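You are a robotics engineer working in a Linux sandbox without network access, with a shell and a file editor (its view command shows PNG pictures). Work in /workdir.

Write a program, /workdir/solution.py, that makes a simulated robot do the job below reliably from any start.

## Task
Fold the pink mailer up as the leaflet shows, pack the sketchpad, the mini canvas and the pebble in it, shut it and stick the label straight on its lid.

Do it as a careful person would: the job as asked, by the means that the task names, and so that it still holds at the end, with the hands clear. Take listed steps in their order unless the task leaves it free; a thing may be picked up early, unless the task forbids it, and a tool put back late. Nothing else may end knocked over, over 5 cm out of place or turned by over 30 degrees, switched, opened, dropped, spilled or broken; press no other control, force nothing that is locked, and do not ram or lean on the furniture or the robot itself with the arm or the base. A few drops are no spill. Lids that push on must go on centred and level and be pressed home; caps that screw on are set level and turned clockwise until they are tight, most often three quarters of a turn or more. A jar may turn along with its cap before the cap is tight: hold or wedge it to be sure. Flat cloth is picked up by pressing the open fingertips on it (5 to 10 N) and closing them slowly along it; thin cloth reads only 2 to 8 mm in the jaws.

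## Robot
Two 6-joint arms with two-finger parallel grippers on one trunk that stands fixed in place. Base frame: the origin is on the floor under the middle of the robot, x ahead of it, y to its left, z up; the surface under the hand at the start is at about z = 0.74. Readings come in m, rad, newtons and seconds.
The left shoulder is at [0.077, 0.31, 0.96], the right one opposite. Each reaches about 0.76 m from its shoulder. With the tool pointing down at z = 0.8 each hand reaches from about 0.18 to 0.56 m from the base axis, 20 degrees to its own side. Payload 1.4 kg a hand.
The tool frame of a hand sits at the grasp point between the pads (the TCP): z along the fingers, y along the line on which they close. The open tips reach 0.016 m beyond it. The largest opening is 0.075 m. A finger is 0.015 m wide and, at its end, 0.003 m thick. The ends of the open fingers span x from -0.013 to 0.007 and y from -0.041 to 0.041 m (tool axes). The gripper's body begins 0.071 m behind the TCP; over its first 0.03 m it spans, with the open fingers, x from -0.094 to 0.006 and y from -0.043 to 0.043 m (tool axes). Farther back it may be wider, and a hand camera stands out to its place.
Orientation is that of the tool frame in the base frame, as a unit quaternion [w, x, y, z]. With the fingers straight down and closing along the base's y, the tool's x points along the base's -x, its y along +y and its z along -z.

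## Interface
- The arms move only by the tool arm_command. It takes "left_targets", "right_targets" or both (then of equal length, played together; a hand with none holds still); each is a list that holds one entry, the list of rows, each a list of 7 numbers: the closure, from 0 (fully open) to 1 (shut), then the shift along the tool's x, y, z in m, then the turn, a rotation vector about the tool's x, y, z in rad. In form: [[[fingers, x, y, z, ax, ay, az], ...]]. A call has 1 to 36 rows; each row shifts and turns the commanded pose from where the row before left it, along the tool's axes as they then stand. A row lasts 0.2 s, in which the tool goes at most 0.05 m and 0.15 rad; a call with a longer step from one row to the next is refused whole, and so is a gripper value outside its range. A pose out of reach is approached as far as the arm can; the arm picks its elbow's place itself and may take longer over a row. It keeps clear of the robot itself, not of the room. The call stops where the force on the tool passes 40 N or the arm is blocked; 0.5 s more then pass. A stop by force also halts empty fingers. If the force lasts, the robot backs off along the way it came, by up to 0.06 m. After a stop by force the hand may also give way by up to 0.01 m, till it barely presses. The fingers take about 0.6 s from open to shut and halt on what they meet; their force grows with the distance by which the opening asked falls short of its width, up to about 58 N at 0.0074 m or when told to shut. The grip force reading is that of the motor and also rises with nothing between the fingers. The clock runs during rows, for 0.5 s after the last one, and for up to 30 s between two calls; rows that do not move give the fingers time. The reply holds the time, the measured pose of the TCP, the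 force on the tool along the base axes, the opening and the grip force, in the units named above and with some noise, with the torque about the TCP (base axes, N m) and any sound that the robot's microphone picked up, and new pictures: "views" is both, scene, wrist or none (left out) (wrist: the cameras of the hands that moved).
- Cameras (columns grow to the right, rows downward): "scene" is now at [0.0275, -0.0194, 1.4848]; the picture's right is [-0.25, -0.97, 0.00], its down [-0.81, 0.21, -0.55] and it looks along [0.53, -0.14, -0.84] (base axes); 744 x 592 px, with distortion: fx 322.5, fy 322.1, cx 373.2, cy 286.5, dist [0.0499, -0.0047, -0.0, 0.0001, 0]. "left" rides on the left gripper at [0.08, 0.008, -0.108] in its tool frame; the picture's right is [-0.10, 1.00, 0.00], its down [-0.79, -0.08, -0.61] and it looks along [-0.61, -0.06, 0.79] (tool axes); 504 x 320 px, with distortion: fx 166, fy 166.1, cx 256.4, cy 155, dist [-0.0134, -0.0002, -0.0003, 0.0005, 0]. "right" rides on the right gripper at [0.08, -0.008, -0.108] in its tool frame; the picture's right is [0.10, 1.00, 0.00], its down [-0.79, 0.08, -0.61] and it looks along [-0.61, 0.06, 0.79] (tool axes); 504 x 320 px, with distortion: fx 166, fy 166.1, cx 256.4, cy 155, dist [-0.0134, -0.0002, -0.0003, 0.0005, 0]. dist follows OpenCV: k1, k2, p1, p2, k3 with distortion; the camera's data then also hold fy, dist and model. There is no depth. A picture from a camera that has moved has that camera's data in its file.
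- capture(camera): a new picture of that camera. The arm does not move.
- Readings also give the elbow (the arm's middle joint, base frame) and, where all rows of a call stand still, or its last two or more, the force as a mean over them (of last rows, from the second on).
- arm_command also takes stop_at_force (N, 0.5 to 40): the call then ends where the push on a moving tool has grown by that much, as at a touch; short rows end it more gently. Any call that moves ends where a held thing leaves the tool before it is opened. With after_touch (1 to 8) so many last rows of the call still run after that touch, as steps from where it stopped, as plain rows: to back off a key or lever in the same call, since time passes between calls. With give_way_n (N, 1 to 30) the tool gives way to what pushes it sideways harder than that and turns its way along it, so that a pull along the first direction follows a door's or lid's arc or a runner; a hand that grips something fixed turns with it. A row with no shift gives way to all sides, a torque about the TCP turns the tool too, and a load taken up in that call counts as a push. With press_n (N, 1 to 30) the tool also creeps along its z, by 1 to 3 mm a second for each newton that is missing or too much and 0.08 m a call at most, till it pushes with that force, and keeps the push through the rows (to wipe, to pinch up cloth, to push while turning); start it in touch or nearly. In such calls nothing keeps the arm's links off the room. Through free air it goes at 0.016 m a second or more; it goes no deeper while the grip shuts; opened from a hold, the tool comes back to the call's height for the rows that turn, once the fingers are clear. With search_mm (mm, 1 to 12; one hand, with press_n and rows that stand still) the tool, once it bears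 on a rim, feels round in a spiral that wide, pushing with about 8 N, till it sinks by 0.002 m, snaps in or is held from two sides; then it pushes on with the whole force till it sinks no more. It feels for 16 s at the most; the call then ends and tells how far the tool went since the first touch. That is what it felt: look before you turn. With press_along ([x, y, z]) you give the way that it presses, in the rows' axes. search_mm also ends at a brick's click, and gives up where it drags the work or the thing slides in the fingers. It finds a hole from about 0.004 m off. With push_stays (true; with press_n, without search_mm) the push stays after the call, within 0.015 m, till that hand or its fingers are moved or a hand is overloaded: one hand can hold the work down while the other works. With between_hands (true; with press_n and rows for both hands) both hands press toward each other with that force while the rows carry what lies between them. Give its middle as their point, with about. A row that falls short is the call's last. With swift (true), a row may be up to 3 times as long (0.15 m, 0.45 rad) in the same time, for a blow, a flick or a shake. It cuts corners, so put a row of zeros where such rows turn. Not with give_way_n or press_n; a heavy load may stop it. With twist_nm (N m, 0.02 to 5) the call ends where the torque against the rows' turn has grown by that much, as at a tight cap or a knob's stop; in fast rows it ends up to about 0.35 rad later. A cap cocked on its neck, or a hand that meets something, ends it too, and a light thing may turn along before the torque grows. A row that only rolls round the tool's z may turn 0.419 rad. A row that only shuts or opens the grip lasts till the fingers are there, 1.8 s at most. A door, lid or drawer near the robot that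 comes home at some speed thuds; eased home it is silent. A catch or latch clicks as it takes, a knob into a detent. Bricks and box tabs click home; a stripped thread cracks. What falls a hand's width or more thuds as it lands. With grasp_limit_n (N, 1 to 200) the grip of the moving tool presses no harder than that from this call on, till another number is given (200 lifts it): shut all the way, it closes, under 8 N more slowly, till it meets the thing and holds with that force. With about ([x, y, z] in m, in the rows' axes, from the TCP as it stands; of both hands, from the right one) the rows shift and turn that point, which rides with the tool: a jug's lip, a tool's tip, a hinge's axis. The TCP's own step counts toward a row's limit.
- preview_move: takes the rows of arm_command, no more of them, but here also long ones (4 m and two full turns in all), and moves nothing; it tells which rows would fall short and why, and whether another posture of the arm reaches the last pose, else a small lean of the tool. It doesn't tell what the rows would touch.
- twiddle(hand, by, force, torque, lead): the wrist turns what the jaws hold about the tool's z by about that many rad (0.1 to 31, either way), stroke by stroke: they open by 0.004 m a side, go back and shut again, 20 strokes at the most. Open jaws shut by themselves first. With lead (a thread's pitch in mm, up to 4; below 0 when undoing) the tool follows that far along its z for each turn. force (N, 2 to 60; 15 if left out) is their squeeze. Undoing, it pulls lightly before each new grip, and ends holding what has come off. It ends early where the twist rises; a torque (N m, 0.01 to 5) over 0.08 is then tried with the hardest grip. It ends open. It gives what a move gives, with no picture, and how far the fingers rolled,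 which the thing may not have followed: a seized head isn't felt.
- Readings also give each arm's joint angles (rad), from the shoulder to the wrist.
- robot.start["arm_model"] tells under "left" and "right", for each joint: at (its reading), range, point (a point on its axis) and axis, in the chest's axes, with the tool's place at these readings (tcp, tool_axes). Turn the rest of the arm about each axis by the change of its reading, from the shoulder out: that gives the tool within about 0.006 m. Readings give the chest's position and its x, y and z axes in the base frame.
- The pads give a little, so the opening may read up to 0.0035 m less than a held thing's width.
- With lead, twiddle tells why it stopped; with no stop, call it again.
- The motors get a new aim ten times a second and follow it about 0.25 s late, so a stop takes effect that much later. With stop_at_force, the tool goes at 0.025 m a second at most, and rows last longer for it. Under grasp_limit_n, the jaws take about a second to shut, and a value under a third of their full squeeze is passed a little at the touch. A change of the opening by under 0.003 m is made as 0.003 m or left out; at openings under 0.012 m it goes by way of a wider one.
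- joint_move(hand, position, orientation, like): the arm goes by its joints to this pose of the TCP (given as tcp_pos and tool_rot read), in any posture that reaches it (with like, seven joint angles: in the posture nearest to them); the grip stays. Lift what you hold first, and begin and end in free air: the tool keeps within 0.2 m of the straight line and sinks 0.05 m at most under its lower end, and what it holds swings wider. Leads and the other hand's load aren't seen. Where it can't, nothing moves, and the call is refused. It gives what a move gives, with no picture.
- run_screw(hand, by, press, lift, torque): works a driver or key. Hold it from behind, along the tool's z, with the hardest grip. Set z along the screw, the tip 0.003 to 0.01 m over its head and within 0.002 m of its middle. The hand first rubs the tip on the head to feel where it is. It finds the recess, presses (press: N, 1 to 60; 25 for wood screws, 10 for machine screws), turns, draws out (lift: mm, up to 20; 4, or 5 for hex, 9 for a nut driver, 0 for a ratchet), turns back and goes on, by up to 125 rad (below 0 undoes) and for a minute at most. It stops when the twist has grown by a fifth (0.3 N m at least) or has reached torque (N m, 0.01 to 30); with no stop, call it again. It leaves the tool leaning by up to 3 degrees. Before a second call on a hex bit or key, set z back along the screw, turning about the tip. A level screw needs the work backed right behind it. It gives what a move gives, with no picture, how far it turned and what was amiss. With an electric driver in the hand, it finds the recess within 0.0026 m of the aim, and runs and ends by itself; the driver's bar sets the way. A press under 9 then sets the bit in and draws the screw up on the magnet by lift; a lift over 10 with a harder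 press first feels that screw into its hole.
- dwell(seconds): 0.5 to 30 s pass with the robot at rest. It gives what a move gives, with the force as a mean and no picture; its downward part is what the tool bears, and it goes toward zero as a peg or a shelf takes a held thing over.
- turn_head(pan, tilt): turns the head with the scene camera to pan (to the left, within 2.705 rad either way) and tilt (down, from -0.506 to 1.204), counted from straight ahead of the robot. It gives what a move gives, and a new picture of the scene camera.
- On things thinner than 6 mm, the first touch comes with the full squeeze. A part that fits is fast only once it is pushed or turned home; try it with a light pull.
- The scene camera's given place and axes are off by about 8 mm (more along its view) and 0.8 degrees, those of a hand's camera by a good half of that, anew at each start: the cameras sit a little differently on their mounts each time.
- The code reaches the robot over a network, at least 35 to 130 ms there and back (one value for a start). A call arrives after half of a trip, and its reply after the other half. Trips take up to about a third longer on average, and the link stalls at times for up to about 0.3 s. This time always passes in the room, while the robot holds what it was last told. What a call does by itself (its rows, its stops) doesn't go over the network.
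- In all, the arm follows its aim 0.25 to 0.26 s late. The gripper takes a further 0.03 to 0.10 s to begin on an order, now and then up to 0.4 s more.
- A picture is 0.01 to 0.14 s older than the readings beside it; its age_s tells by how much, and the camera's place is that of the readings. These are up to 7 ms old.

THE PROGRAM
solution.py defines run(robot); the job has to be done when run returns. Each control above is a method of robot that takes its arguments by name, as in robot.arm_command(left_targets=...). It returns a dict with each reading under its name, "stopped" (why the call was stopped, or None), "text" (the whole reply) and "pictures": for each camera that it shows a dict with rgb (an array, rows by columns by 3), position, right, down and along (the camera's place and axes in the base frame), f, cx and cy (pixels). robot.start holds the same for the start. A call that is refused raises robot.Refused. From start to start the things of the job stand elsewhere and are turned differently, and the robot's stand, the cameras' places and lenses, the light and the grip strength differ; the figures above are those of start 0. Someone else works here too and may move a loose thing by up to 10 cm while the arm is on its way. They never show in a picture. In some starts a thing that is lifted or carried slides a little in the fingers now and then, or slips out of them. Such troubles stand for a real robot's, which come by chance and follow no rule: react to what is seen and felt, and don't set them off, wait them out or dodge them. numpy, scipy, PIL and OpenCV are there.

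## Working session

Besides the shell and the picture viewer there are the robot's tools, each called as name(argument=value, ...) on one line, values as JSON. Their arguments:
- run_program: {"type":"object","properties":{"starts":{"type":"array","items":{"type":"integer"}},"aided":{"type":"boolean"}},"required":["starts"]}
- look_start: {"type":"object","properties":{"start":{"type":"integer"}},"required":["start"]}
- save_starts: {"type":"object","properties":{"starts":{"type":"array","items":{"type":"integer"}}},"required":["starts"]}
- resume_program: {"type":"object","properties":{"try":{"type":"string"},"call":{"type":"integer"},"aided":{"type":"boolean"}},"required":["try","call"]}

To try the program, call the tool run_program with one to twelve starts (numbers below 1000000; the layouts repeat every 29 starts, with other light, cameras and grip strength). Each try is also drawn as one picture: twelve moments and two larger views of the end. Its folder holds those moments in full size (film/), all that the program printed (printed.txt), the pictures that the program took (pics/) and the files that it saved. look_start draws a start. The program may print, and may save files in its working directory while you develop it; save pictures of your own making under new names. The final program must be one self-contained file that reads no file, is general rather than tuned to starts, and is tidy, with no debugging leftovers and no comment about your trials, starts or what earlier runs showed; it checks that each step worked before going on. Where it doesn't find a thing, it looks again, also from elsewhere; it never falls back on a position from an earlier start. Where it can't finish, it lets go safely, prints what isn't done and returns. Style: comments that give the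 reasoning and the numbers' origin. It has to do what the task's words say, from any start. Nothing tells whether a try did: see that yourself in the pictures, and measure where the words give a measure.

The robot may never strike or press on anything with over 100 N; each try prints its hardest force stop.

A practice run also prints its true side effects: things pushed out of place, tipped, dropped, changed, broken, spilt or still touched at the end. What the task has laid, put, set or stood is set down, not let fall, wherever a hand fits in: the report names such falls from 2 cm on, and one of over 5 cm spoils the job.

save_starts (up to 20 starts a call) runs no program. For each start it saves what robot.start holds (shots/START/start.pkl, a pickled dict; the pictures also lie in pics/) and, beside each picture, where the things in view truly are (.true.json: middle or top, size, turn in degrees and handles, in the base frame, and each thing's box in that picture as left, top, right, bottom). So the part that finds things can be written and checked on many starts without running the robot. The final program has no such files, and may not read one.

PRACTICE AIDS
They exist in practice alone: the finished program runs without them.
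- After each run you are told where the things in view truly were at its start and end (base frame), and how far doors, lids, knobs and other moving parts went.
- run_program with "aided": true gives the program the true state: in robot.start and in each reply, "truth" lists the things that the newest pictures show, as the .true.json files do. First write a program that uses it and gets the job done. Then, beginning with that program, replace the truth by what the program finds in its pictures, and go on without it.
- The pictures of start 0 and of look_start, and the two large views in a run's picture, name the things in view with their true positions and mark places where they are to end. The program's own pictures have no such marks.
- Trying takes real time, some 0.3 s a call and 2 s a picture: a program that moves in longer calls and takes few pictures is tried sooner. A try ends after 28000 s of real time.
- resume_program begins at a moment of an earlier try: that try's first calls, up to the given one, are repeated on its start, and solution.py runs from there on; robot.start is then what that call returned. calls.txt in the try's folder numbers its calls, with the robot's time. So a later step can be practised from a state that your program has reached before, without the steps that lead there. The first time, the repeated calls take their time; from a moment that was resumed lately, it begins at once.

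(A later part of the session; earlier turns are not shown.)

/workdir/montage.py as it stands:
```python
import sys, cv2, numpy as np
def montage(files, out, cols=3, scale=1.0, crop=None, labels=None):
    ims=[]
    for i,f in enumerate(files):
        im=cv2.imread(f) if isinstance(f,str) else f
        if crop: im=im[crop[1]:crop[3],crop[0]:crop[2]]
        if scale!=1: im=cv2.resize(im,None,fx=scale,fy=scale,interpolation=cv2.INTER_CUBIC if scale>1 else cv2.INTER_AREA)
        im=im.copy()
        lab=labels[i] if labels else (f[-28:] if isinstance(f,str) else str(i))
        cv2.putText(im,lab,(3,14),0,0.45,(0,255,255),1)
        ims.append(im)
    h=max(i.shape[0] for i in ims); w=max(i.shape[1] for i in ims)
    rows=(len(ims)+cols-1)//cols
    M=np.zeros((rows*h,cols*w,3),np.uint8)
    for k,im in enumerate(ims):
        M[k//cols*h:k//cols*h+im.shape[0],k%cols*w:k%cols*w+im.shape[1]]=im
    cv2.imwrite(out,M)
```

View /workdir/m1.png

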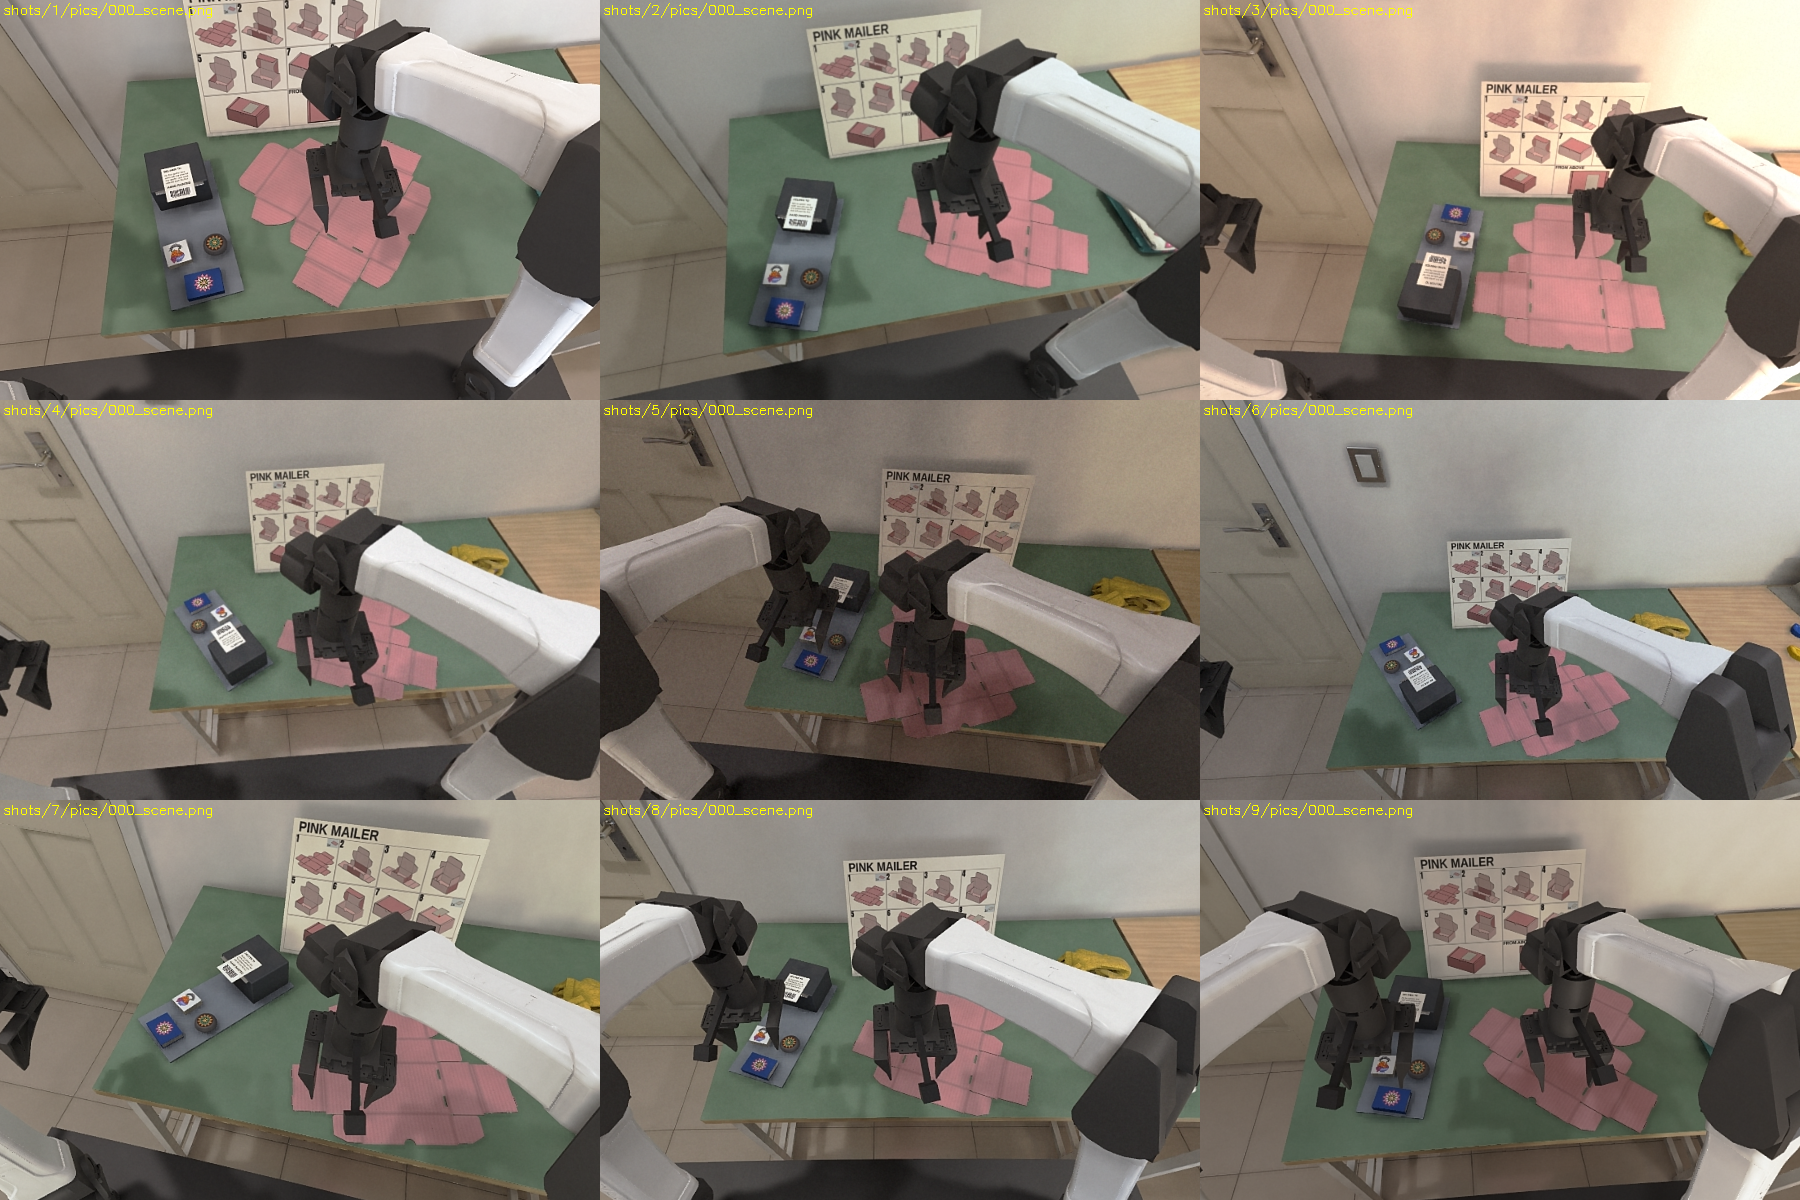

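View /workdir/m2.png

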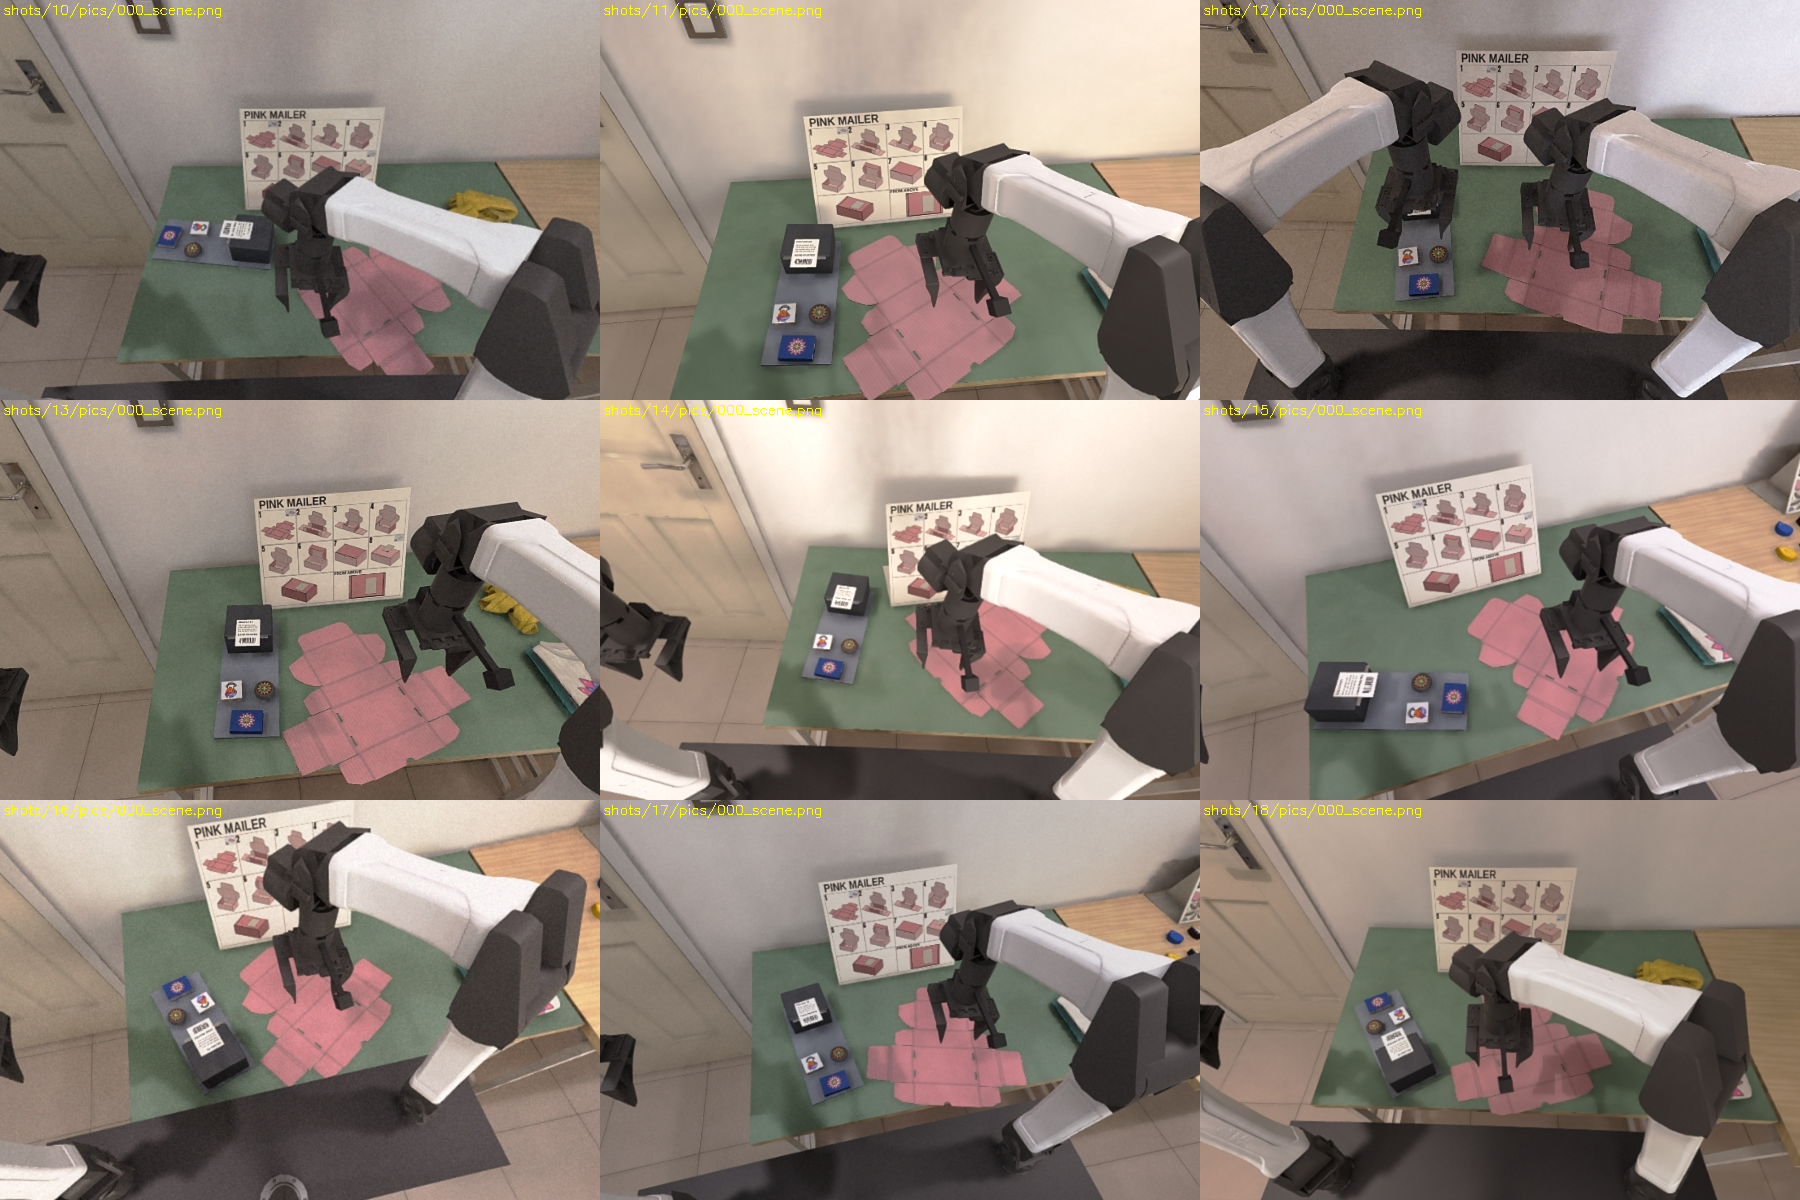

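```bash
cd /workdir; python3 -c "
import cv2,json,numpy as np
im=cv2.imread('shots/13/pics/000_scene.png')[120:255,335:510]
im2=cv2.imread('shots/7/pics/000_scene.png')[50:200,365:590]
from montage import *
montage([cv2.resize(im,None,fx=5,fy=5,interpolation=cv2.INTER_LANCZOS4),cv2.resize(im2,None,fx=4,fy=4,interpolation=cv2.INTER_LANCZOS4)],'m1.png',2)
def ray(c,u,v):
    K=np.array([[c['f'],0,c['cx']],[0,c['fy'],c['cy']],[0,0,1]])
    x,y=cv2.undistortPoints(np.array([[[u,v]]],float),K,np.array(c['dist'],float))[0,0]
    return x*np.array(c['right'])+y*np.array(c['down'])+np.array(c['along'])
c=json.load(open('shots/13/pics/000_scene.json'))
for u,v in [(353,244),(494,237),(226,428),(258,209)]:
    d=ray(c,u,v);p=np.array(c['position']);print(p+d*(0.74-p[2])/d[2])
for i in range(20):
    t={}
    for c in ['scene','left','right']:
        for x in json.load(open(f'shots/{i}/pics/000_{c}.true.json'))['things']: t[x['name']]=x
    if i==0: seen=set()
    m=t['pink mailer']; a=np.radians(m['yaw']); R=np.array([[np.cos(a),-np.sin(a),0],[np.sin(a),np.cos(a),0],[0,0,1]])
    f=lambda p: np.round(R.T@(np.array(p)-m['centre']),3).tolist()
    for n,x in t.items():
        if n not in seen:
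            seen.add(n)
            if 'pivot' in x: print(n,'c',f(x['centre']),'piv',f(x['pivot']),'ax',np.round(R.T@x['axis'],1),'h',[f(h) for h in x.get('handles',[])],x['shut_open'])
            else: print(x)
"
```

```text
[ 0.78990058 -0.02771357  0.74      ]
[ 0.77286011 -0.46110136  0.74      ]
[0.28360169 0.26956125 0.74      ]
[0.98440096 0.27261727 0.74      ]
{'name': 'pink mailer', 'centre': [0.41, -0.205, 0.741], 'size': [0.186, 0.118, 0.003], 'yaw': -80.0, 'tilt': 0, 'foot_top_z': [0.74, 0.743], 'box': [167, 93, 263, 151]}
{'name': 'sketchpad', 'centre': [0.33, 0.119, 0.754], 'size': [0.052, 0.073, 0.016], 'yaw': 3.0, 'tilt': 0, 'foot_top_z': [0.746, 0.762], 'box': [361, 88, 417, 120]}
{'name': 'pink mailer inside', 'top': [0.414, -0.205, 0.743], 'size': [0.142, 0.091], 'yaw': -80.0}
{'name': 'mini canvas', 'centre': [0.408, 0.166, 0.754], 'size': [0.05, 0.05, 0.016], 'yaw': -81.0, 'tilt': 0, 'foot_top_z': [0.746, 0.762], 'box': [371, 129, 407, 152]}
{'name': 'pebble', 'centre': [0.415, 0.087, 0.755], 'size': [0.052, 0.052, 0.018], 'yaw': 95.0, 'tilt': 0, 'foot_top_z': [0.746, 0.764], 'box': [339, 130, 365, 151]}
{'name': 'label', 'centre': [0.542, 0.138, 0.821], 'size': [0.06, 0.085, 0.0], 'yaw': -85.0, 'tilt': 0, 'foot_top_z': [0.82, 0.822], 'box': [356, 191, 383, 208]}
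pink mailer left front ear c [-0.116, -0.089, 0.0] piv [-0.09, -0.091, 0.0] ax [0. 1. 0.] h [[-0.137, -0.085, 0.0]] [90.0, 0.0]
pink mailer left outer wall c [-0.125, 0.001, 0.0] piv [-0.092, 0.0, 0.0] ax [0. 1. 0.] h [] [90.0, 0.0]
pink mailer front wall c [0.0, -0.09, 0.0] piv [0.001, -0.059, 0.0] ax [-1.  0.  0.] h [] [90.0, 0.0]
pink mailer left wall top c [-0.159, 0.001, 0.0] piv [-0.156, 0.0, 0.0] ax [0. 1. 0.] h [] [90.0, 0.0]
pink mailer left inner wall c [-0.194, 0.001, 0.0] piv [-0.162, 0.0, 0.0] ax [0. 1. 0.] h [[-0.217, 0.001, 0.0]] [90.0, 0.0]
pink mailer left back ear c [-0.115, 0.089, 0.0] piv [-0.089, 0.092, 0.0] ax [0. 1. 0.] h [[-0.136, 0.086, 0.0]] [90.0, 0.0]
pink mailer back wall c [0.001, 0.091, 0.0] piv [0.0, 0.059, 0.0] ax [ 1. -0.  0.] h [] [90.0, 0.0]
pink mailer right front ear c [0.116, -0.09, 0.0] piv [0.091, -0.091, 0.0] ax [-0. -1.  0.] h [[0.137, -0.085, 0.0]] [90.0, 0.0]
pink mailer right outer wall c [0.126, 0.0, 0.0] piv [0.093, -0.0, 0.0] ax [-0. -1.  0.] h [] [90.0, 0.0]
pink mailer left lid wing c [-0.104, 0.181, 0.0] piv [-0.081, 0.178, 0.0] ax [0. 1. 0.] h [[-0.127, 0.193, 0.0]] [90.0, 0.0]
pink mailer lid c [-0.001, 0.179, 0.0] piv [-0.001, 0.121, 0.0] ax [1. 0. 0.] h [] [90.0, 0.0]
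{'name': 'small grey board', 'centre': [0.429, 0.106, 0.743], 'size': [0.15, 0.35, 0.006], 'yaw': -107.0, 'tilt': 0, 'foot_top_z': [0.74, 0.746], 'box': [319, 53, 457, 163]}
pink mailer right back ear c [0.116, 0.089, 0.0] piv [0.09, 0.091, 0.0] ax [-0. -1.  0.] h [[0.137, 0.085, 0.0]] [90.0, 0.0]
pink mailer right wall top c [0.16, -0.0, 0.0] piv [0.156, -0.001, 0.0] ax [-0. -1.  0.] h [] [90.0, 0.0]
{'name': 'label feeder', 'centre': [0.459, 0.093, 0.783], 'size': [0.12, 0.118, 0.075], 'yaw': 121.0, 'tilt': 0, 'foot_top_z': [0.746, 0.821], 'box': [300, 139, 349, 190]}
pink mailer right inner wall c [0.194, -0.001, 0.0] piv [0.163, -0.001, 0.0] ax [-0. -1.  0.] h [[0.217, -0.001, 0.0]] [90.0, 0.0]
```

View /workdir/m1.png

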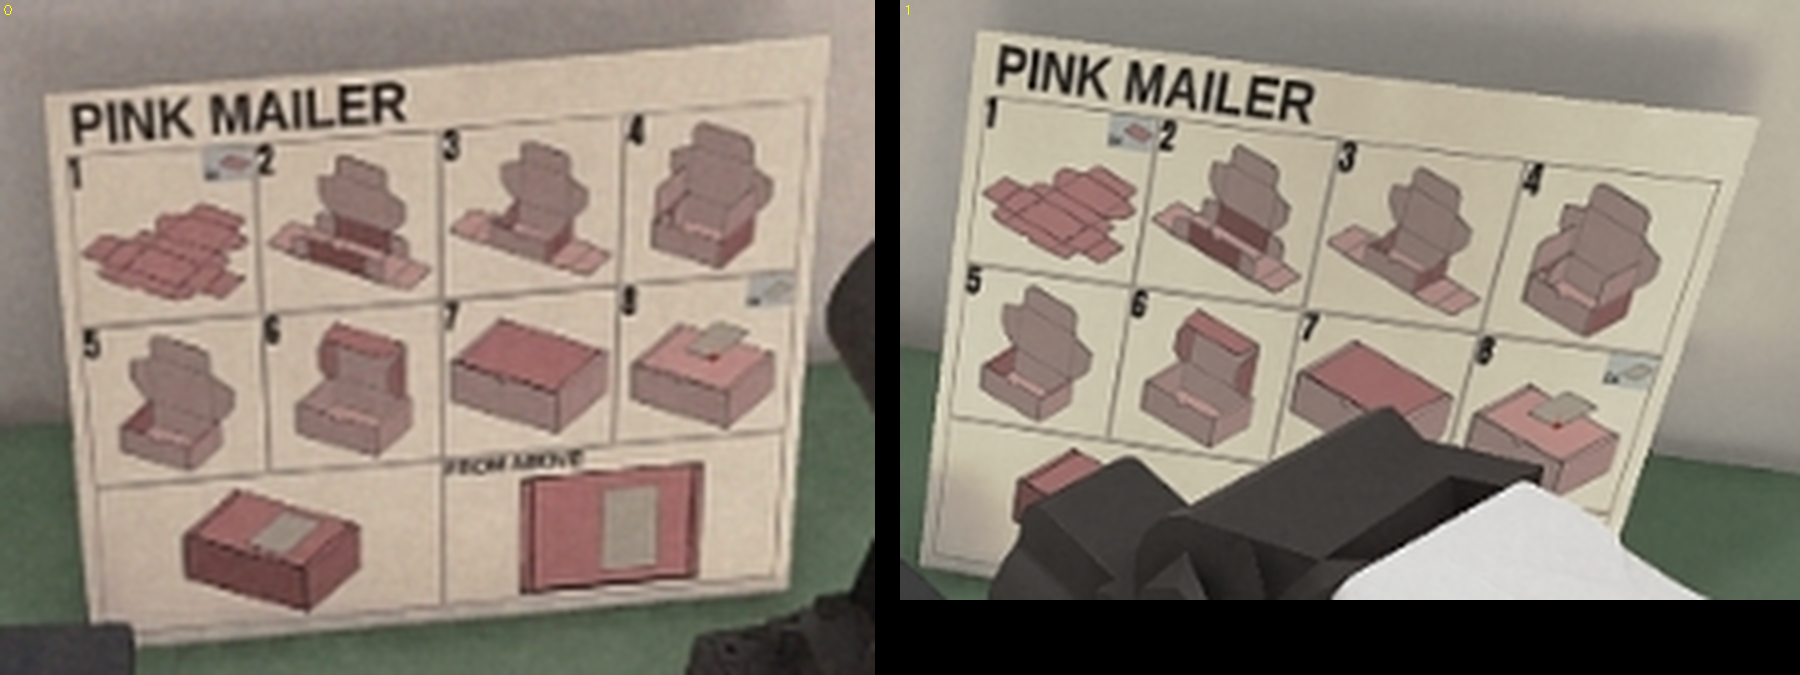

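```bash
cd /workdir; python3 -c "
import scipy,numpy,cv2;print(scipy.__version__,numpy.__version__,cv2.__version__)
import importlib
for m in ['mujoco','matplotlib','numba','sklearn','skimage','torch']:
    print(m, importlib.util.find_spec(m) is not None)
"; which gcc g++ cc
mkdir -p src; cat > src/kin.py <<'E'
import math
import numpy as np
import cv2
from scipy.spatial.transform import Rotation as Rot

def unit(v):
    v = np.asarray(v, float)
    return v / np.linalg.norm(v)

def rot(v):
    return cv2.Rodrigues(np.asarray(v, float))[0]

def rotvec(R):
    return Rot.from_matrix(R).as_rotvec()

def pose(R=None, p=(0, 0, 0)):
    T = np.eye(4)
    if R is not None:
        T[:3, :3] = R
    T[:3, 3] = p
    return T

def inv(T):
    return pose(T[:3, :3].T, -T[:3, :3].T @ T[:3, 3])

def apply(T, P):
    return np.asarray(P, float) @ T[:3, :3].T + T[:3, 3]

def axes(z, x=None, y=None):
    z = unit(z)
    if x is not None:
        x = unit(np.asarray(x, float) - z * np.dot(x, z)); y = np.cross(z, x)
    else:
        y = unit(np.asarray(y, float) - z * np.dot(y, z)); x = np.cross(y, z)
    return np.column_stack([x, y, z])

class Chain:
    USED = [0, 1, 3, 4, 5, 6]
    def __init__(self, m, chest):
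        self.at = np.array(m['at'])[self.USED]
        self.lim = np.array(m['range'])[self.USED]
        self.pt = apply(chest, np.array(m['point'])[self.USED])
        self.ax = np.array(m['axis'])[self.USED] @ chest[:3, :3].T
        self.ax /= np.linalg.norm(self.ax, axis=1)[:, None]
        A = np.array(m['tool_axes']).T
        self.T0 = chest @ pose(axes(A[:, 2], x=A[:, 0]), m['tcp'])
    def fk(self, q, full=False):
        T = np.eye(4); pts = []; axs = []
        for a, p, d in zip(self.ax, self.pt, q - self.at):
            pts.append(T[:3, :3] @ p + T[:3, 3]); axs.append(T[:3, :3] @ a)
            R = rot(a * d)
            T = T @ pose(R, p - R @ p)
        T = T @ self.T0
        return (T, np.array(pts), np.array(axs)) if full else T
    def jac(self, q):
        T, pts, axs = self.fk(q, True)
        return T, np.vstack([np.cross(axs, T[:3, 3] - pts).T, axs.T])
    def ik(self, G, q, n=40):
        q = np.array(q, float)
        W = np.array([1, 1, 1, .2, .2, .2])
        for _ in range(n):
            T, J = self.jac(q)
            e = np.r_[G[:3, 3] - T[:3, 3], cv2.Rodrigues(G[:3, :3] @ T[:3, :3].T)[0].ravel()] * W
            if np.linalg.norm(e) < 2e-5: break
            J = J * W[:, None]
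            d = J.T @ np.linalg.solve(J @ J.T + (1e-5 + .05 * e @ e) * np.eye(6), e)
            q = np.clip(q + d * min(1, .5 / np.abs(d).max()), self.lim[:, 0], self.lim[:, 1])
        return q, np.linalg.norm(e)
E
cat > src/dev.py <<'E'
def read_pose(r, side):
    w, x, y, z = r[side + '_tool_rot']
    return pose(Rot.from_quat([x, y, z, w]).as_matrix(), r[side + '_tcp_pos'])
def f3(v, k=1000): return '[' + ' '.join('%.1f' % (k * x) for x in v) + ']'
E
cat > exp.py <<'E'
def rows_to(A, B, g, step=0.03, turn=0.12):
    d = np.linalg.norm(B[:3,3]-A[:3,3]); rv = rotvec(A[:3,:3].T@B[:3,:3])
    n = max(1, math.ceil(d/step), math.ceil(np.linalg.norm(rv)/turn))
    out=[]; P=A
    for i in range(1,n+1):
        Q = pose(A[:3,:3]@rot(rv*i/n), A[:3,3]+(B[:3,3]-A[:3,3])*i/n)
        D = inv(P)@Q; out.append([g]+D[:3,3].tolist()+rotvec(D[:3,:3]).tolist()); P=Q
    return out
def run(robot):
    r = robot.start
    print([k for k in dir(robot) if not k.startswith('_')])
    chest = pose(np.array(r['chest axes']).T, r['chest position'])
    ch = {s: Chain(r['arm_model'][s], chest) for s in ('left','right')}
    cmd = {s: read_pose(r,s) for s in ch}
    def go(s, T, g=0, views=None, **k):
        rows = rows_to(cmd[s], T, g)
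        kw = {s+'_targets':[rows]}
        if views: kw['views']=views
        r = robot.arm_command(**kw, **k); cmd[s]=T
        M = read_pose(r,s); F = ch[s].fk(np.array(r[s+'_joint angles'])[Chain.USED])
        print(s, r['t'], 'err', f3(M[:3,3]-T[:3,3]), f3(rotvec(M[:3,:3]@T[:3,:3].T),57.3), 'fk', f3(F[:3,3]-M[:3,3]), r[s+'_force'], r['stopped'])
        return r
    D = axes([0,0,-1], x=[-1,0,0])
    r=go('right', pose(D,[0.35,-0.3,0.9]), views='wrist'); print(r['text']); print(r.keys())
    for i in range(3): go('right', pose(D,[0.35,-0.3,0.9]))
    for i in range(4): go('right', pose(D,[0.35,-0.3,0.9-0.002*i]))
    for i in range(4): go('right', pose(D,[0.35+0.002*i,-0.3,0.894]))
    go('right', pose(axes([.5,0,-1], x=[-1,0,0]),[0.35,-0.26,0.85]), views='wrist')
    go('right', pose(axes([1,0,-1.4], x=[-1,0,0]),[0.62,-0.25,0.92]), g=1, views='wrist')
    go('right', pose(axes([1,0,-1.4], x=[-1,0,0]),[0.68,-0.34,0.82]), g=1, views='wrist')
    go('right', pose(axes([1,0,-1.4], x=[-1,0,0]),[0.68,-0.15,0.82]), g=1, views='wrist')
    go('right', pose(D,[0.3,-0.3,0.95]), g=0)
    r=go('right', pose(D,[0.15,-0.55,0.95]), g=0, views='scene')
    print(r.get('truth'))
E
cat > mk.sh <<'E'
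#!/bin/bash
# build solution.py from the given parts
cd /workdir; cat "$@" > solution.py; python3 -m py_compile solution.py && echo built
E
chmod +x mk.sh; ./mk.sh src/kin.py src/dev.py exp.py
```

```text
1.16.1 2.3.5 4.12.0
mujoco True
matplotlib False
numba False
sklearn False
skimage False
torch False
builtwhich: no gcc in (/usr/local/sbin:/usr/local/bin:/usr/sbin:/usr/bin:/sbin:/bin)
which: no g++ in (/usr/local/sbin:/usr/local/bin:/usr/sbin:/usr/bin:/sbin:/bin)
which: no cc in (/usr/local/sbin:/usr/local/bin:/usr/sbin:/usr/bin:/sbin:/bin)
```

run_program(starts=[13], aided=true)

```text
start 13: the program ran to its end; ended at 25 s after 18 calls; force stops 0; side effects: none; picture: runs/002_start13/film.png
truly, at the start (base frame, m): pink mailer middle [0.394, -0.259, 0.741], turned -72.0 degrees; sketchpad middle [0.404, 0.048, 0.754], turned -7.0 degrees; pink mailer inside top [0.398, -0.258, 0.743], turned -72.0 degrees; mini canvas middle [0.489, 0.082, 0.754], turned -91.0 degrees; pebble middle [0.482, 0.002, 0.755], turned 85.0 degrees; label middle [0.616, 0.031, 0.821], turned -95.0 degrees; pink mailer front wall middle [0.309, -0.287, 0.741], turned to 0.0 degrees (shut 90.0, open 0.0); pink mailer left front ear middle [0.273, -0.177, 0.741], turned to -0.0 degrees (shut 90.0, open 0.0); pink mailer right front ear middle [0.346, -0.398, 0.741], turned to -0.0 degrees (shut 90.0, open 0.0); pink mailer left outer wall middle [0.355, -0.141, 0.741], turned to -0.0 degrees (shut 90.0, open 0.0); pink mailer right outer wall middle [0.433, -0.378, 0.741], turned to -0.0 degrees (shut 90.0, open 0.0); pink mailer back wall middle [0.48, -0.231, 0.741], turned to -0.0 degrees (shut 90.0, open 0.0); pink mailer left wall top middle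 [0.344, -0.107, 0.741], turned to 0.0 degrees (shut 90.0, open 0.0); pink mailer right wall top middle [0.444, -0.411, 0.741], turned to 0.0 degrees (shut 90.0, open 0.0); pink mailer left back ear middle [0.443, -0.121, 0.741], turned to 0.0 degrees (shut 90.0, open 0.0); pink mailer right back ear middle [0.515, -0.342, 0.741], turned to 0.0 degrees (shut 90.0, open 0.0)
truly, at the end (base frame, m): pink mailer middle [0.394, -0.259, 0.741], turned -72.0 degrees; sketchpad middle [0.404, 0.048, 0.754], turned -7.0 degrees; pink mailer inside top [0.398, -0.258, 0.743], turned -72.0 degrees; mini canvas middle [0.489, 0.082, 0.754], turned -91.0 degrees; pebble middle [0.482, 0.002, 0.755], turned 85.0 degrees; label middle [0.616, 0.031, 0.821], turned -95.0 degrees; pink mailer right front ear middle [0.346, -0.398, 0.741], turned to -0.0 degrees (shut 90.0, open 0.0); folded white t-shirt middle [0.437, -0.77, 0.771], turned -89.0 degrees; pink mailer front wall middle [0.309, -0.287, 0.741], turned to 0.0 degrees (shut 90.0, open 0.0); pink mailer right inner wall middle [0.455, -0.444, 0.741], turned to 0.0 degrees (shut 90.0, open 0.0); folded teal t-shirt middle [0.447, -0.766, 0.75], turned -91.0 degrees; pink mailer right wall top middle [0.444, -0.411, 0.741], turned to 0.0 degrees (shut 90.0, open 0.0); pink mailer right outer wall middle [0.433, -0.378, 0.741], turned to -0.0 degrees (shut 90.0, open 0.0)
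truly, parts that move: pink mailer front wall turns from 90 (shut) to 0 (open) degrees: 0 at the start, 0 to 0 on the way, 0 at the end; pink mailer left front ear turns from 90 (shut) to 0 (open) degrees: -0 at the start, -0 to -0 on the way, -0 at the end; pink mailer right front ear turns from 90 (shut) to 0 (open) degrees: -0 at the start, -0 to -0 on the way, -0 at the end; pink mailer left outer wall turns from 90 (shut) to 0 (open) degrees: -0 at the start, -0 to -0 on the way, -0 at the end; pink mailer right outer wall turns from 90 (shut) to 0 (open) degrees: -0 at the start, -0 to -0 on the way, -0 at the end; pink mailer back wall turns from 90 (shut) to 0 (open) degrees: -0 at the start, -0 to -0 on the way, -0 at the end; pink mailer left wall top turns from 90 (shut) to 0 (open) degrees: 0 at the start, 0 to 0 on the way, 0 at the end; pink mailer right wall top turns from 90 (shut) to 0 (open) degrees: 0 at the start, 0 to 0 on the way, 0 at the end
7] None
right 16.6 err [-1.6 0.6 7.4] [0.1 0.2 -0.2] fk [0.2 0.3 0.7] [-2.5, 0.5, 0.9] None
right 18.7 err [-0.7 -24.4 6.0] [0.2 -0.4 0.4] fk [0.1 0.4 0.1] [0.5, 0.3, 0.5] None
right 22.4 err [0.9 -25.5 -1.9] [-0.3 -0.7 -0.2] fk [-0.1 0.0 -0.0] [0.7, 0.1, -0.3] None
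right 25.1 err [-4.3 -25.0 -2.5] [-0.3 0.2 -0.2] fk [-0.1 -0.2 0.2] [-0.5, 1.0, -0.3] None
[{'name': 'pink mailer', 'centre': [0.394, -0.259, 0.741], 'size': [0.186, 0.118, 0.003], 'yaw': -72.0, 'tilt': 0, 'foot_top_z': [0.74, 0.743]}, {'name': 'sketchpad', 'centre': [0.404, 0.048, 0.754], 'size': [0.052, 0.073, 0.016], 'yaw': -7.0, 'tilt': 0, 'foot_top_z': [0.746, 0.762]}, {'name': 'pink mailer inside', 'top': [0.398, -0.258, 0.743], 'size': [0.142, 0.091], 'yaw': -72.0}, {'name': 'mini canvas', 'centre': [0.489, 0.082, 0.754], 'size': [0.05, 0.05, 0.016], 'yaw': -91.0, 'tilt': 0, 'foot_top_z': [0.746, 0.762]}, {'name': 'pebble', 'centre': [0.482, 0.002, 0.755], 'size': [0.052, 0.052, 0.018], 'yaw': 85.0, 'tilt': 0, 'foot_top_z': [0.746, 0.764]}, {'name': 'label', 'centre': [0.616, 0.031, 0.821], 'size': [0.06, 0.085, 0.0], 'yaw': -95.0, 'tilt': 0, 'foot_top_z': [0.82, 0.822]}, {'name': 'pink mailer right front ear', 'centre': [0.346, -0.398, 0.741], 'handles': [[0.356, -0.416, 0.741]], 'moves': 'turns', 'axis': [-0.95, -0.31, 0.0], 'pivot': [0.336, -0.373, 0.741], 'now': -0.0, 'shut_open': [90.0, 0.0]}, {'name': 'folded white t-shirt', 'centre': [0.437, -0.77, 0.771], 'size': [0.189, 0.229, 0.021], 'yaw': -89.0, 'tilt': 0, 'foot_top_z': [0.761, 0.782]}, {'name': 'pink mailer front wall', 'centre': [0.309, -0.287, 0.741], 'moves': 'turns', 'axis': [-0.31, 0.95, 0.0], 'pivot': [0.338, -0.278, 0.741], 'now': 0.0, 'shut_open': [90.0, 0.0]}, {'name': 'pink mailer right inner wall', 'centre': [0.455, -0.444, 0.741], 'handles': [[0.462, -0.466, 0.741]], 'moves': 'turns', 'axis': [-0.95, -0.31, 0.0], 'pivot': [0.445, -0.414, 0.741], 'now': 0.0, 'shut_open': [90.0, 0.0]}, {'name': 'folded teal t-shirt', 'centre': [0.447, -0.766, 0.75], 'size': [0.189, 0.229, 0.021], 'yaw': -91.0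, 'tilt': 0, 'foot_top_z': [0.738, 0.762]}, {'name': 'pink mailer right wall top', 'centre': [0.444, -0.411, 0.741], 'moves': 'turns', 'axis': [-0.95, -0.31, 0.0], 'pivot': [0.443, -0.408, 0.741], 'now': 0.0, 'shut_open': [90.0, 0.0]}, {'name': 'pink mailer right outer wall', 'centre': [0.433, -0.378, 0.741], 'moves': 'turns', 'axis': [-0.95, -0.31, 0.0], 'pivot': [0.424, -0.348, 0.741], 'now': -0.0, 'shut_open': [90.0, 0.0]}]
```

```bash
cd /workdir; ls runs/002_start13 runs/002_start13/pics; cut -c1-220 runs/002_start13/printed.txt | head -50; head -5 runs/002_start13/calls.txt | cut -c1-200; python3 -c "
from montage import *
import glob
f=sorted(glob.glob('runs/002_start13/pics/*right.png'))
montage(f[1:5],'m1.png',2,1.8)"
```

```text
runs/002_start13:
calls.txt
film
film.png
pics
printed.txt
solution.py

runs/002_start13/pics:
000_left.json
000_left.png
000_right.json
000_right.png
000_scene.json
000_scene.png
001_right.json
001_right.png
015_right.json
015_right.png
016_right.json
016_right.png
017_right.json
017_right.png
019_right.json
019_right.png
022_scene.json
022_scene.png
['Refused', 'start']
right 1.4 err [2.8 0.7 4.1] [-0.1 -0.8 -0.3] fk [-0.4 0.1 0.3] [0.0, 0.0, -0.4] None
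t: 1.4
left_tcp_pos: [0.289, 0.4211, 0.9866]
left_tool_rot: [-0.002, -0.001, 1.0, 0.005]
left_force: [-0.8, 0.1, -0.7]
left_moment: [0.0, 0.01, 0.03]
left_opening: 0.075
left_finger_force: 0.1
left_joint angles: [-0.412, 0.101, 0.0, 1.695, 1.347, 1.581, -0.41]
left_elbow: [0.1029, 0.3191, 1.223]
right_tcp_pos: [0.3528, -0.2993, 0.9041]
right_tool_rot: [0.007, 0.003, 1.0, -0.001]
right_force: [0.0, 0.0, -0.4]
right_moment: [-0.03, 0.01, 0.01]
right_opening: 0.075
right_finger_force: 0.0
right_joint angles: [0.003, 0.272, 0.0, 1.817, 1.04, 1.574, 0.009]
right_elbow: [0.1509, -0.2998, 1.214]
right joints allow a turn about the tool's z of: [2.094, -2.094]
chest position: [-0.0001, 0.0001, 0.9601]
chest axes: [[1.0, 0.0, 0.0], [0.0, 1.0, 0.0], [0.0, 0.0, 1.0]]
head pan, tilt: [-0.106, 0.906]
dict_keys(['stopped', 'text', 't', 'left_tcp_pos', 'left_tool_rot', 'left_force', 'left_moment', 'left_opening', 'left_finger_force', 'left_joint angles', 'left_elbow', 'right_tcp_pos', 'right_tool_rot', 'right_force', '
right 2.3 err [2.7 0.7 4.1] [-0.2 -0.8 -0.3] fk [-0.3 0.1 0.3] [-0.2, -0.7, -0.1] None
right 3.2 err [2.7 0.7 4.1] [-0.2 -0.7 -0.3] fk [-0.3 0.1 0.3] [0.0, 0.2, 0.4] None
right 4.0 err [2.6 0.7 4.1] [-0.2 -0.7 -0.3] fk [-0.2 0.1 0.3] [-0.8, 0.1, 0.3] None
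right 4.9 err [2.6 0.7 4.0] [-0.2 -0.7 -0.3] fk [-0.2 0.1 0.4] [0.8, 0.8, 0.4] None
right 5.8 err [1.6 1.0 3.9] [-0.2 -0.6 -0.2] fk [0.2 -0.3 0.3] [-0.6, 0.1, 0.8] None
right 6.6 err [2.2 0.5 4.5] [-0.2 -0.8 -0.3] fk [-0.0 -0.1 0.3] [-0.7, -0.1, 1.5] None
right 7.4 err [1.6 0.4 3.6] [-0.2 -0.6 -0.3] fk [-0.3 0.0 -0.1] [0.2, 0.5, 0.2] None
right 8.3 err [1.6 0.4 3.6] [-0.2 -0.6 -0.3] fk [-0.3 0.0 -0.1] [0.2, 0.3, 0.0] None
right 9.1 err [-0.7 0.3 1.6] [-0.2 -0.2 -0.3] fk [-0.4 0.1 0.3] [-0.6, -0.2, -0.6] None
right 9.9 err [-2.8 0.4 0.4] [-0.2 0.1 -0.3] fk [-0.1 0.0 0.0] [-1.1, -1.1, -0.5] None
right 10.8 err [-1.9 0.3 0.8] [-0.2 -0.2 -0.3] fk [-0.2 0.2 -0.1] [-0.7, -0.1, -0.5] None
right 12.3 err [0.5 0.6 -1.0] [0.3 0.2 0.3] fk [0.0 -0.1 0.6] [0.7, -0.2, 0.3] None
right 15.0 err [-1.5 1.6 7.2] [0.3 -0.4 -0.1] fk [0.4 0.6 0.1] [-2.8, -0.5, -0.7] None
right 16.6 err [-1.6 0.6 7.4] [0.1 0.2 -0.2] fk [0.2 0.3 0.7] [-2.5, 0.5, 0.9] None
right 18.7 err [-0.7 -24.4 6.0] [0.2 -0.4 0.4] fk [0.1 0.4 0.1] [0.5, 0.3, 0.5] None
right 22.4 err [0.9 -25.5 -1.9] [-0.3 -0.7 -0.2] fk [-0.1 0.0 -0.0] [0.7, 0.1, -0.3] None
right 25.1 err [-4.3 -25.0 -2.5] [-0.3 0.2 -0.2] fk [-0.1 -0.2 0.2] [-0.5, 1.0, -0.3] None
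[{'name': 'pink mailer', 'centre': [0.394, -0.259, 0.741], 'size': [0.186, 0.118, 0.003], 'yaw': -72.0, 'tilt': 0, 'foot_top_z': [0.74, 0.743]}, {'name': 'sketchpad', 'centre': [0.404, 0.048, 0.754], 'size': [0.052, 0.07
1 1.4 s arm_command
2 2.3 s arm_command
3 3.2 s arm_command
4 4.0 s arm_command
5 4.9 s arm_command
```

View /workdir/m1.png

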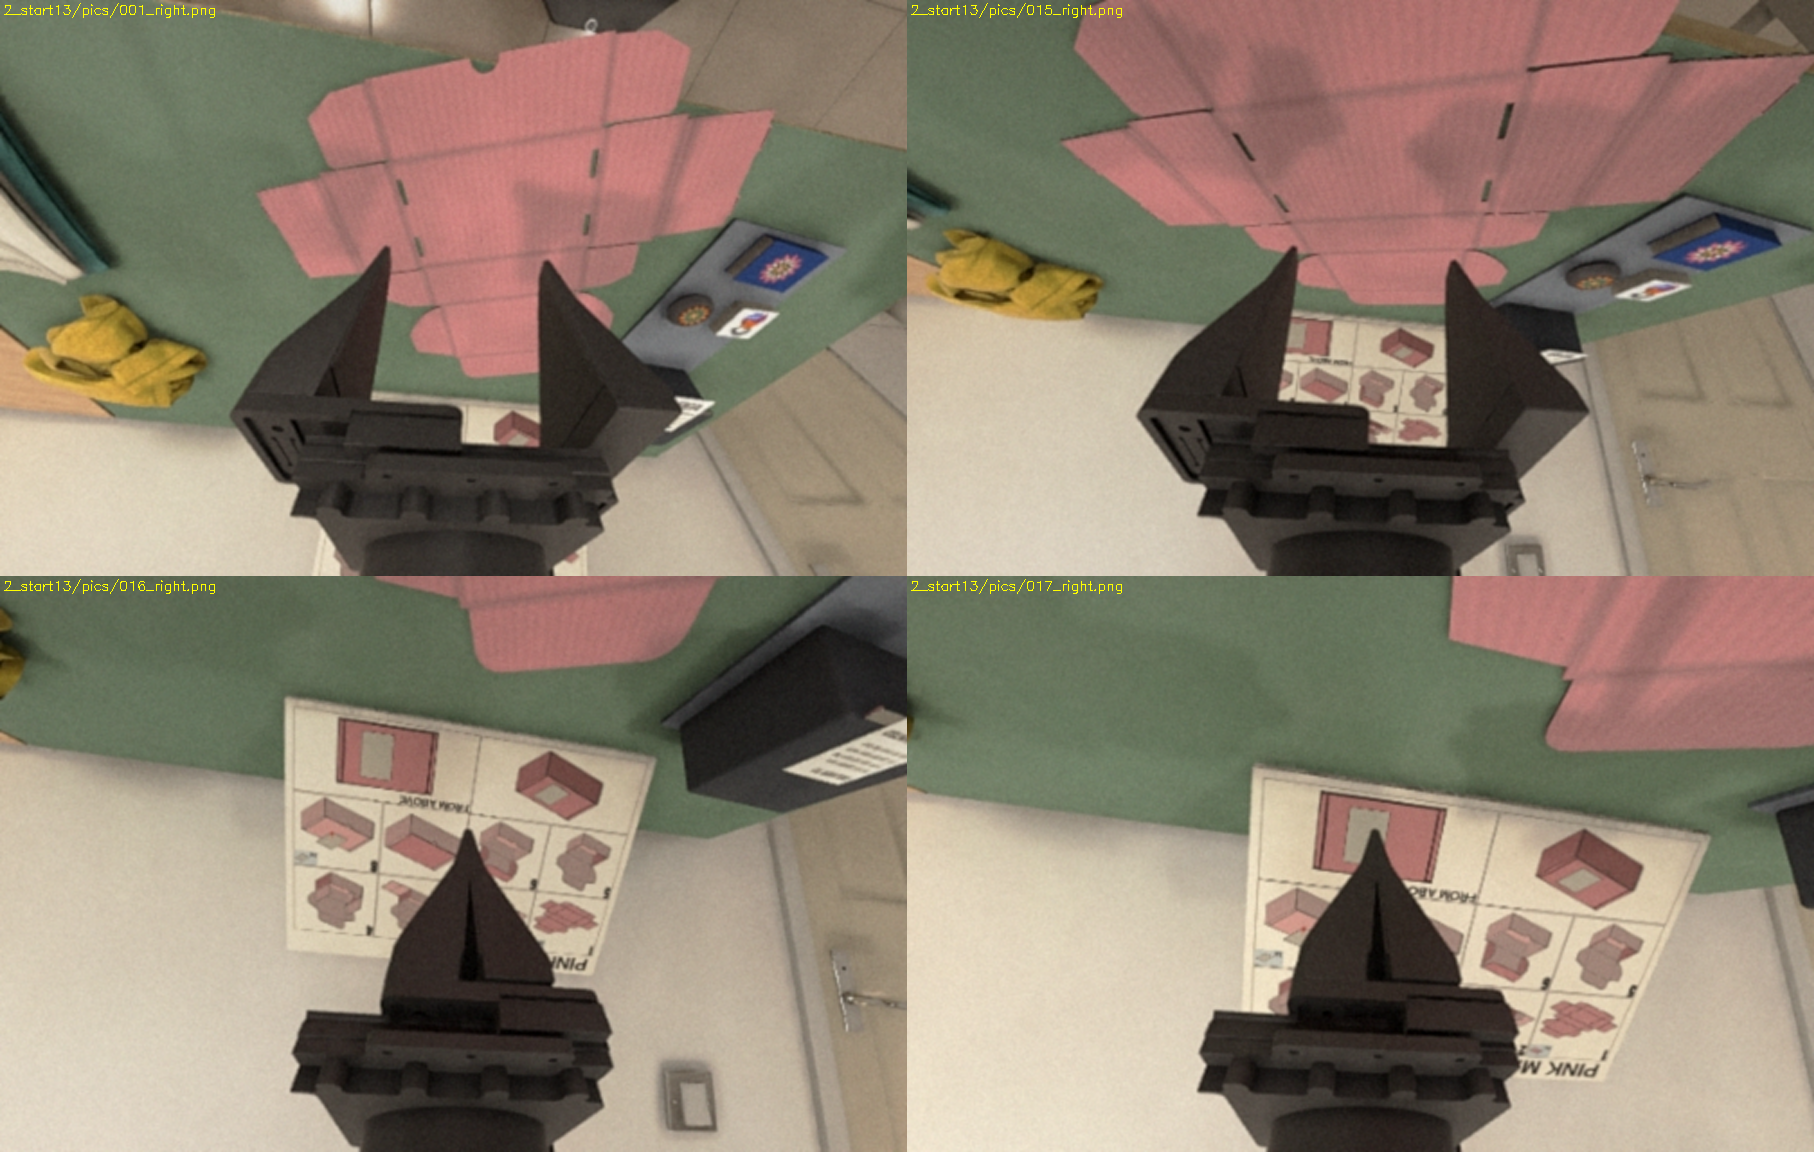

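```bash
cd /workdir; cat > src/dev.py <<'E'
def read_pose(r, side):
    w, x, y, z = r[side + '_tool_rot']
    return pose(Rot.from_quat([x, y, z, w]).as_matrix(), r[side + '_tcp_pos'])
def f3(v, k=1000): return '[' + ' '.join('%.1f' % (k * x) for x in v) + ']'
def rows_to(A, B, g, step=0.03, turn=0.12):
    d = np.linalg.norm(B[:3,3]-A[:3,3]); rv = rotvec(A[:3,:3].T@B[:3,:3])
    n = max(1, math.ceil(d/step), math.ceil(np.linalg.norm(rv)/turn))
    out=[]; P=A
    for i in range(1,n+1):
        Q = pose(A[:3,:3]@rot(rv*i/n), A[:3,3]+(B[:3,3]-A[:3,3])*i/n)
        D = inv(P)@Q; out.append([g]+D[:3,3].tolist()+rotvec(D[:3,:3]).tolist()); P=Q
    return out
class Dev:
    def __init__(S, robot):
        S.robot=robot; r=S.r=robot.start
        chest = pose(np.array(r['chest axes']).T, r['chest position'])
        S.cmd = {s: read_pose(r,s) for s in ('left','right')}
        S.g={'left':0,'right':0}
        S.tr={}
        S.note(r)
    def note(S,r):
        S.r=r
        for t in r.get('truth',[]) or []: S.tr[t['name']]=t
    def meas(S,s): return read_pose(S.r,s)
    def go(S, s, Ts, g=None, views=None, step=0.03, quiet=False, **k):
        if not isinstance(Ts,list): Ts=[Ts]
        if g is not None: S.g[s]=g
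        rows=[]; P=S.cmd[s]
        for T in Ts: rows += rows_to(P, T, S.g[s], step); P=T
        while rows:
            kw = {s+'_targets':[rows[:36]]}; rows=rows[36:]
            if views and not rows: kw['views']=views
            r = S.robot.arm_command(**kw, **k); S.note(r)
            if r['stopped']: break
        S.cmd[s]=T
        M = read_pose(r,s)
        if not quiet: print(s, r['t'], 'at',f3(M[:3,3]),'err', f3(M[:3,3]-T[:3,3]), f3(rotvec(M[:3,:3]@T[:3,:3].T),57.3), r[s+'_force'], r['stopped'] or '')
        extra=[l for l in r['text'].split('\n') if not l.startswith(('t:','left_','right_','chest','head','left joints','right joints'))]
        if extra: print('   ',extra)
        if r['stopped']: S.cmd[s]=M
        return r
    def shift(S,s,d,**k):
        T=S.cmd[s].copy(); T[:3,3]+=d; return S.go(s,T,**k)
    def mailer(S):
        m=S.tr['pink mailer']; return pose(rot([0,0,math.radians(m['yaw'])]),[m['centre'][0],m['centre'][1],0.74])
    def angles(S,cams=('scene',)):
        o={}
        for c in cams:
            r=S.robot.capture(camera=c)
            for t in r['truth']:
                S.tr[t['name']]=t
                if 'now' in t: o[t['name'][12:].replace('left ','L').replace('right ','R')]=round(t['now'])
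                if t['name']=='pink mailer': o['m']=(t['centre'],t['yaw'],t['tilt'])
        print('  TRUTH',o)
E
cat > exp.py <<'E'
def run(robot):
    S=Dev(robot); M=S.mailer()
    D = axes([0,0,-1], x=[-1,0,0])
    R=M[:3,:3]
    print(robot.preview_move(right_targets=[[[0,0.01,0,0,0,0,0]]])['text'])
    print(robot.preview_move(right_targets=[[[0,-0.8,0,0,0,0,0]]])['text'])
    # right hand holds the floor
    Rh=axes(R@[-0.4,0.2,-1], x=[-1,0,0])
    S.go('right', pose(Rh,apply(M,[0.04,0,0.05])), g=1, views='wrist')
    S.go('right', pose(Rh,apply(M,[0.04,0,0.0])), stop_at_force=4, step=0.004)
    print(robot.preview_move(right_targets=[[[0,-0.8,0,0,0,0,0]]])['text'])
    S.shift('right',[0,0,0])
    for i in range(4): S.shift('right',[0,0,-0.003])
    # left hand: tilted tip slides on the table to the flap's edge
    Rl=axes(R@[0.7,0,-1], x=R@[0,-1,0])
    S.go('left', pose(D,[0.35,0.2,0.95]), g=1)
    S.go('left', pose(Rl,apply(M,[-0.255,0,0.05])), views='wrist')
    S.go('left', pose(Rl,apply(M,[-0.255,0,-0.01])), stop_at_force=3, step=0.004, views='wrist')
    S.shift('left',[0,0,-0.002])
    for i in range(5):
        S.shift('left',R@[0.008,0,0],step=0.004, views='wrist')
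    S.angles()
    for i in range(4):
        S.shift('left',R@[0.002,0,0.006],step=0.004, views='wrist')
    S.angles()
E
./mk.sh src/kin.py src/dev.py exp.py
```

```text
built
```

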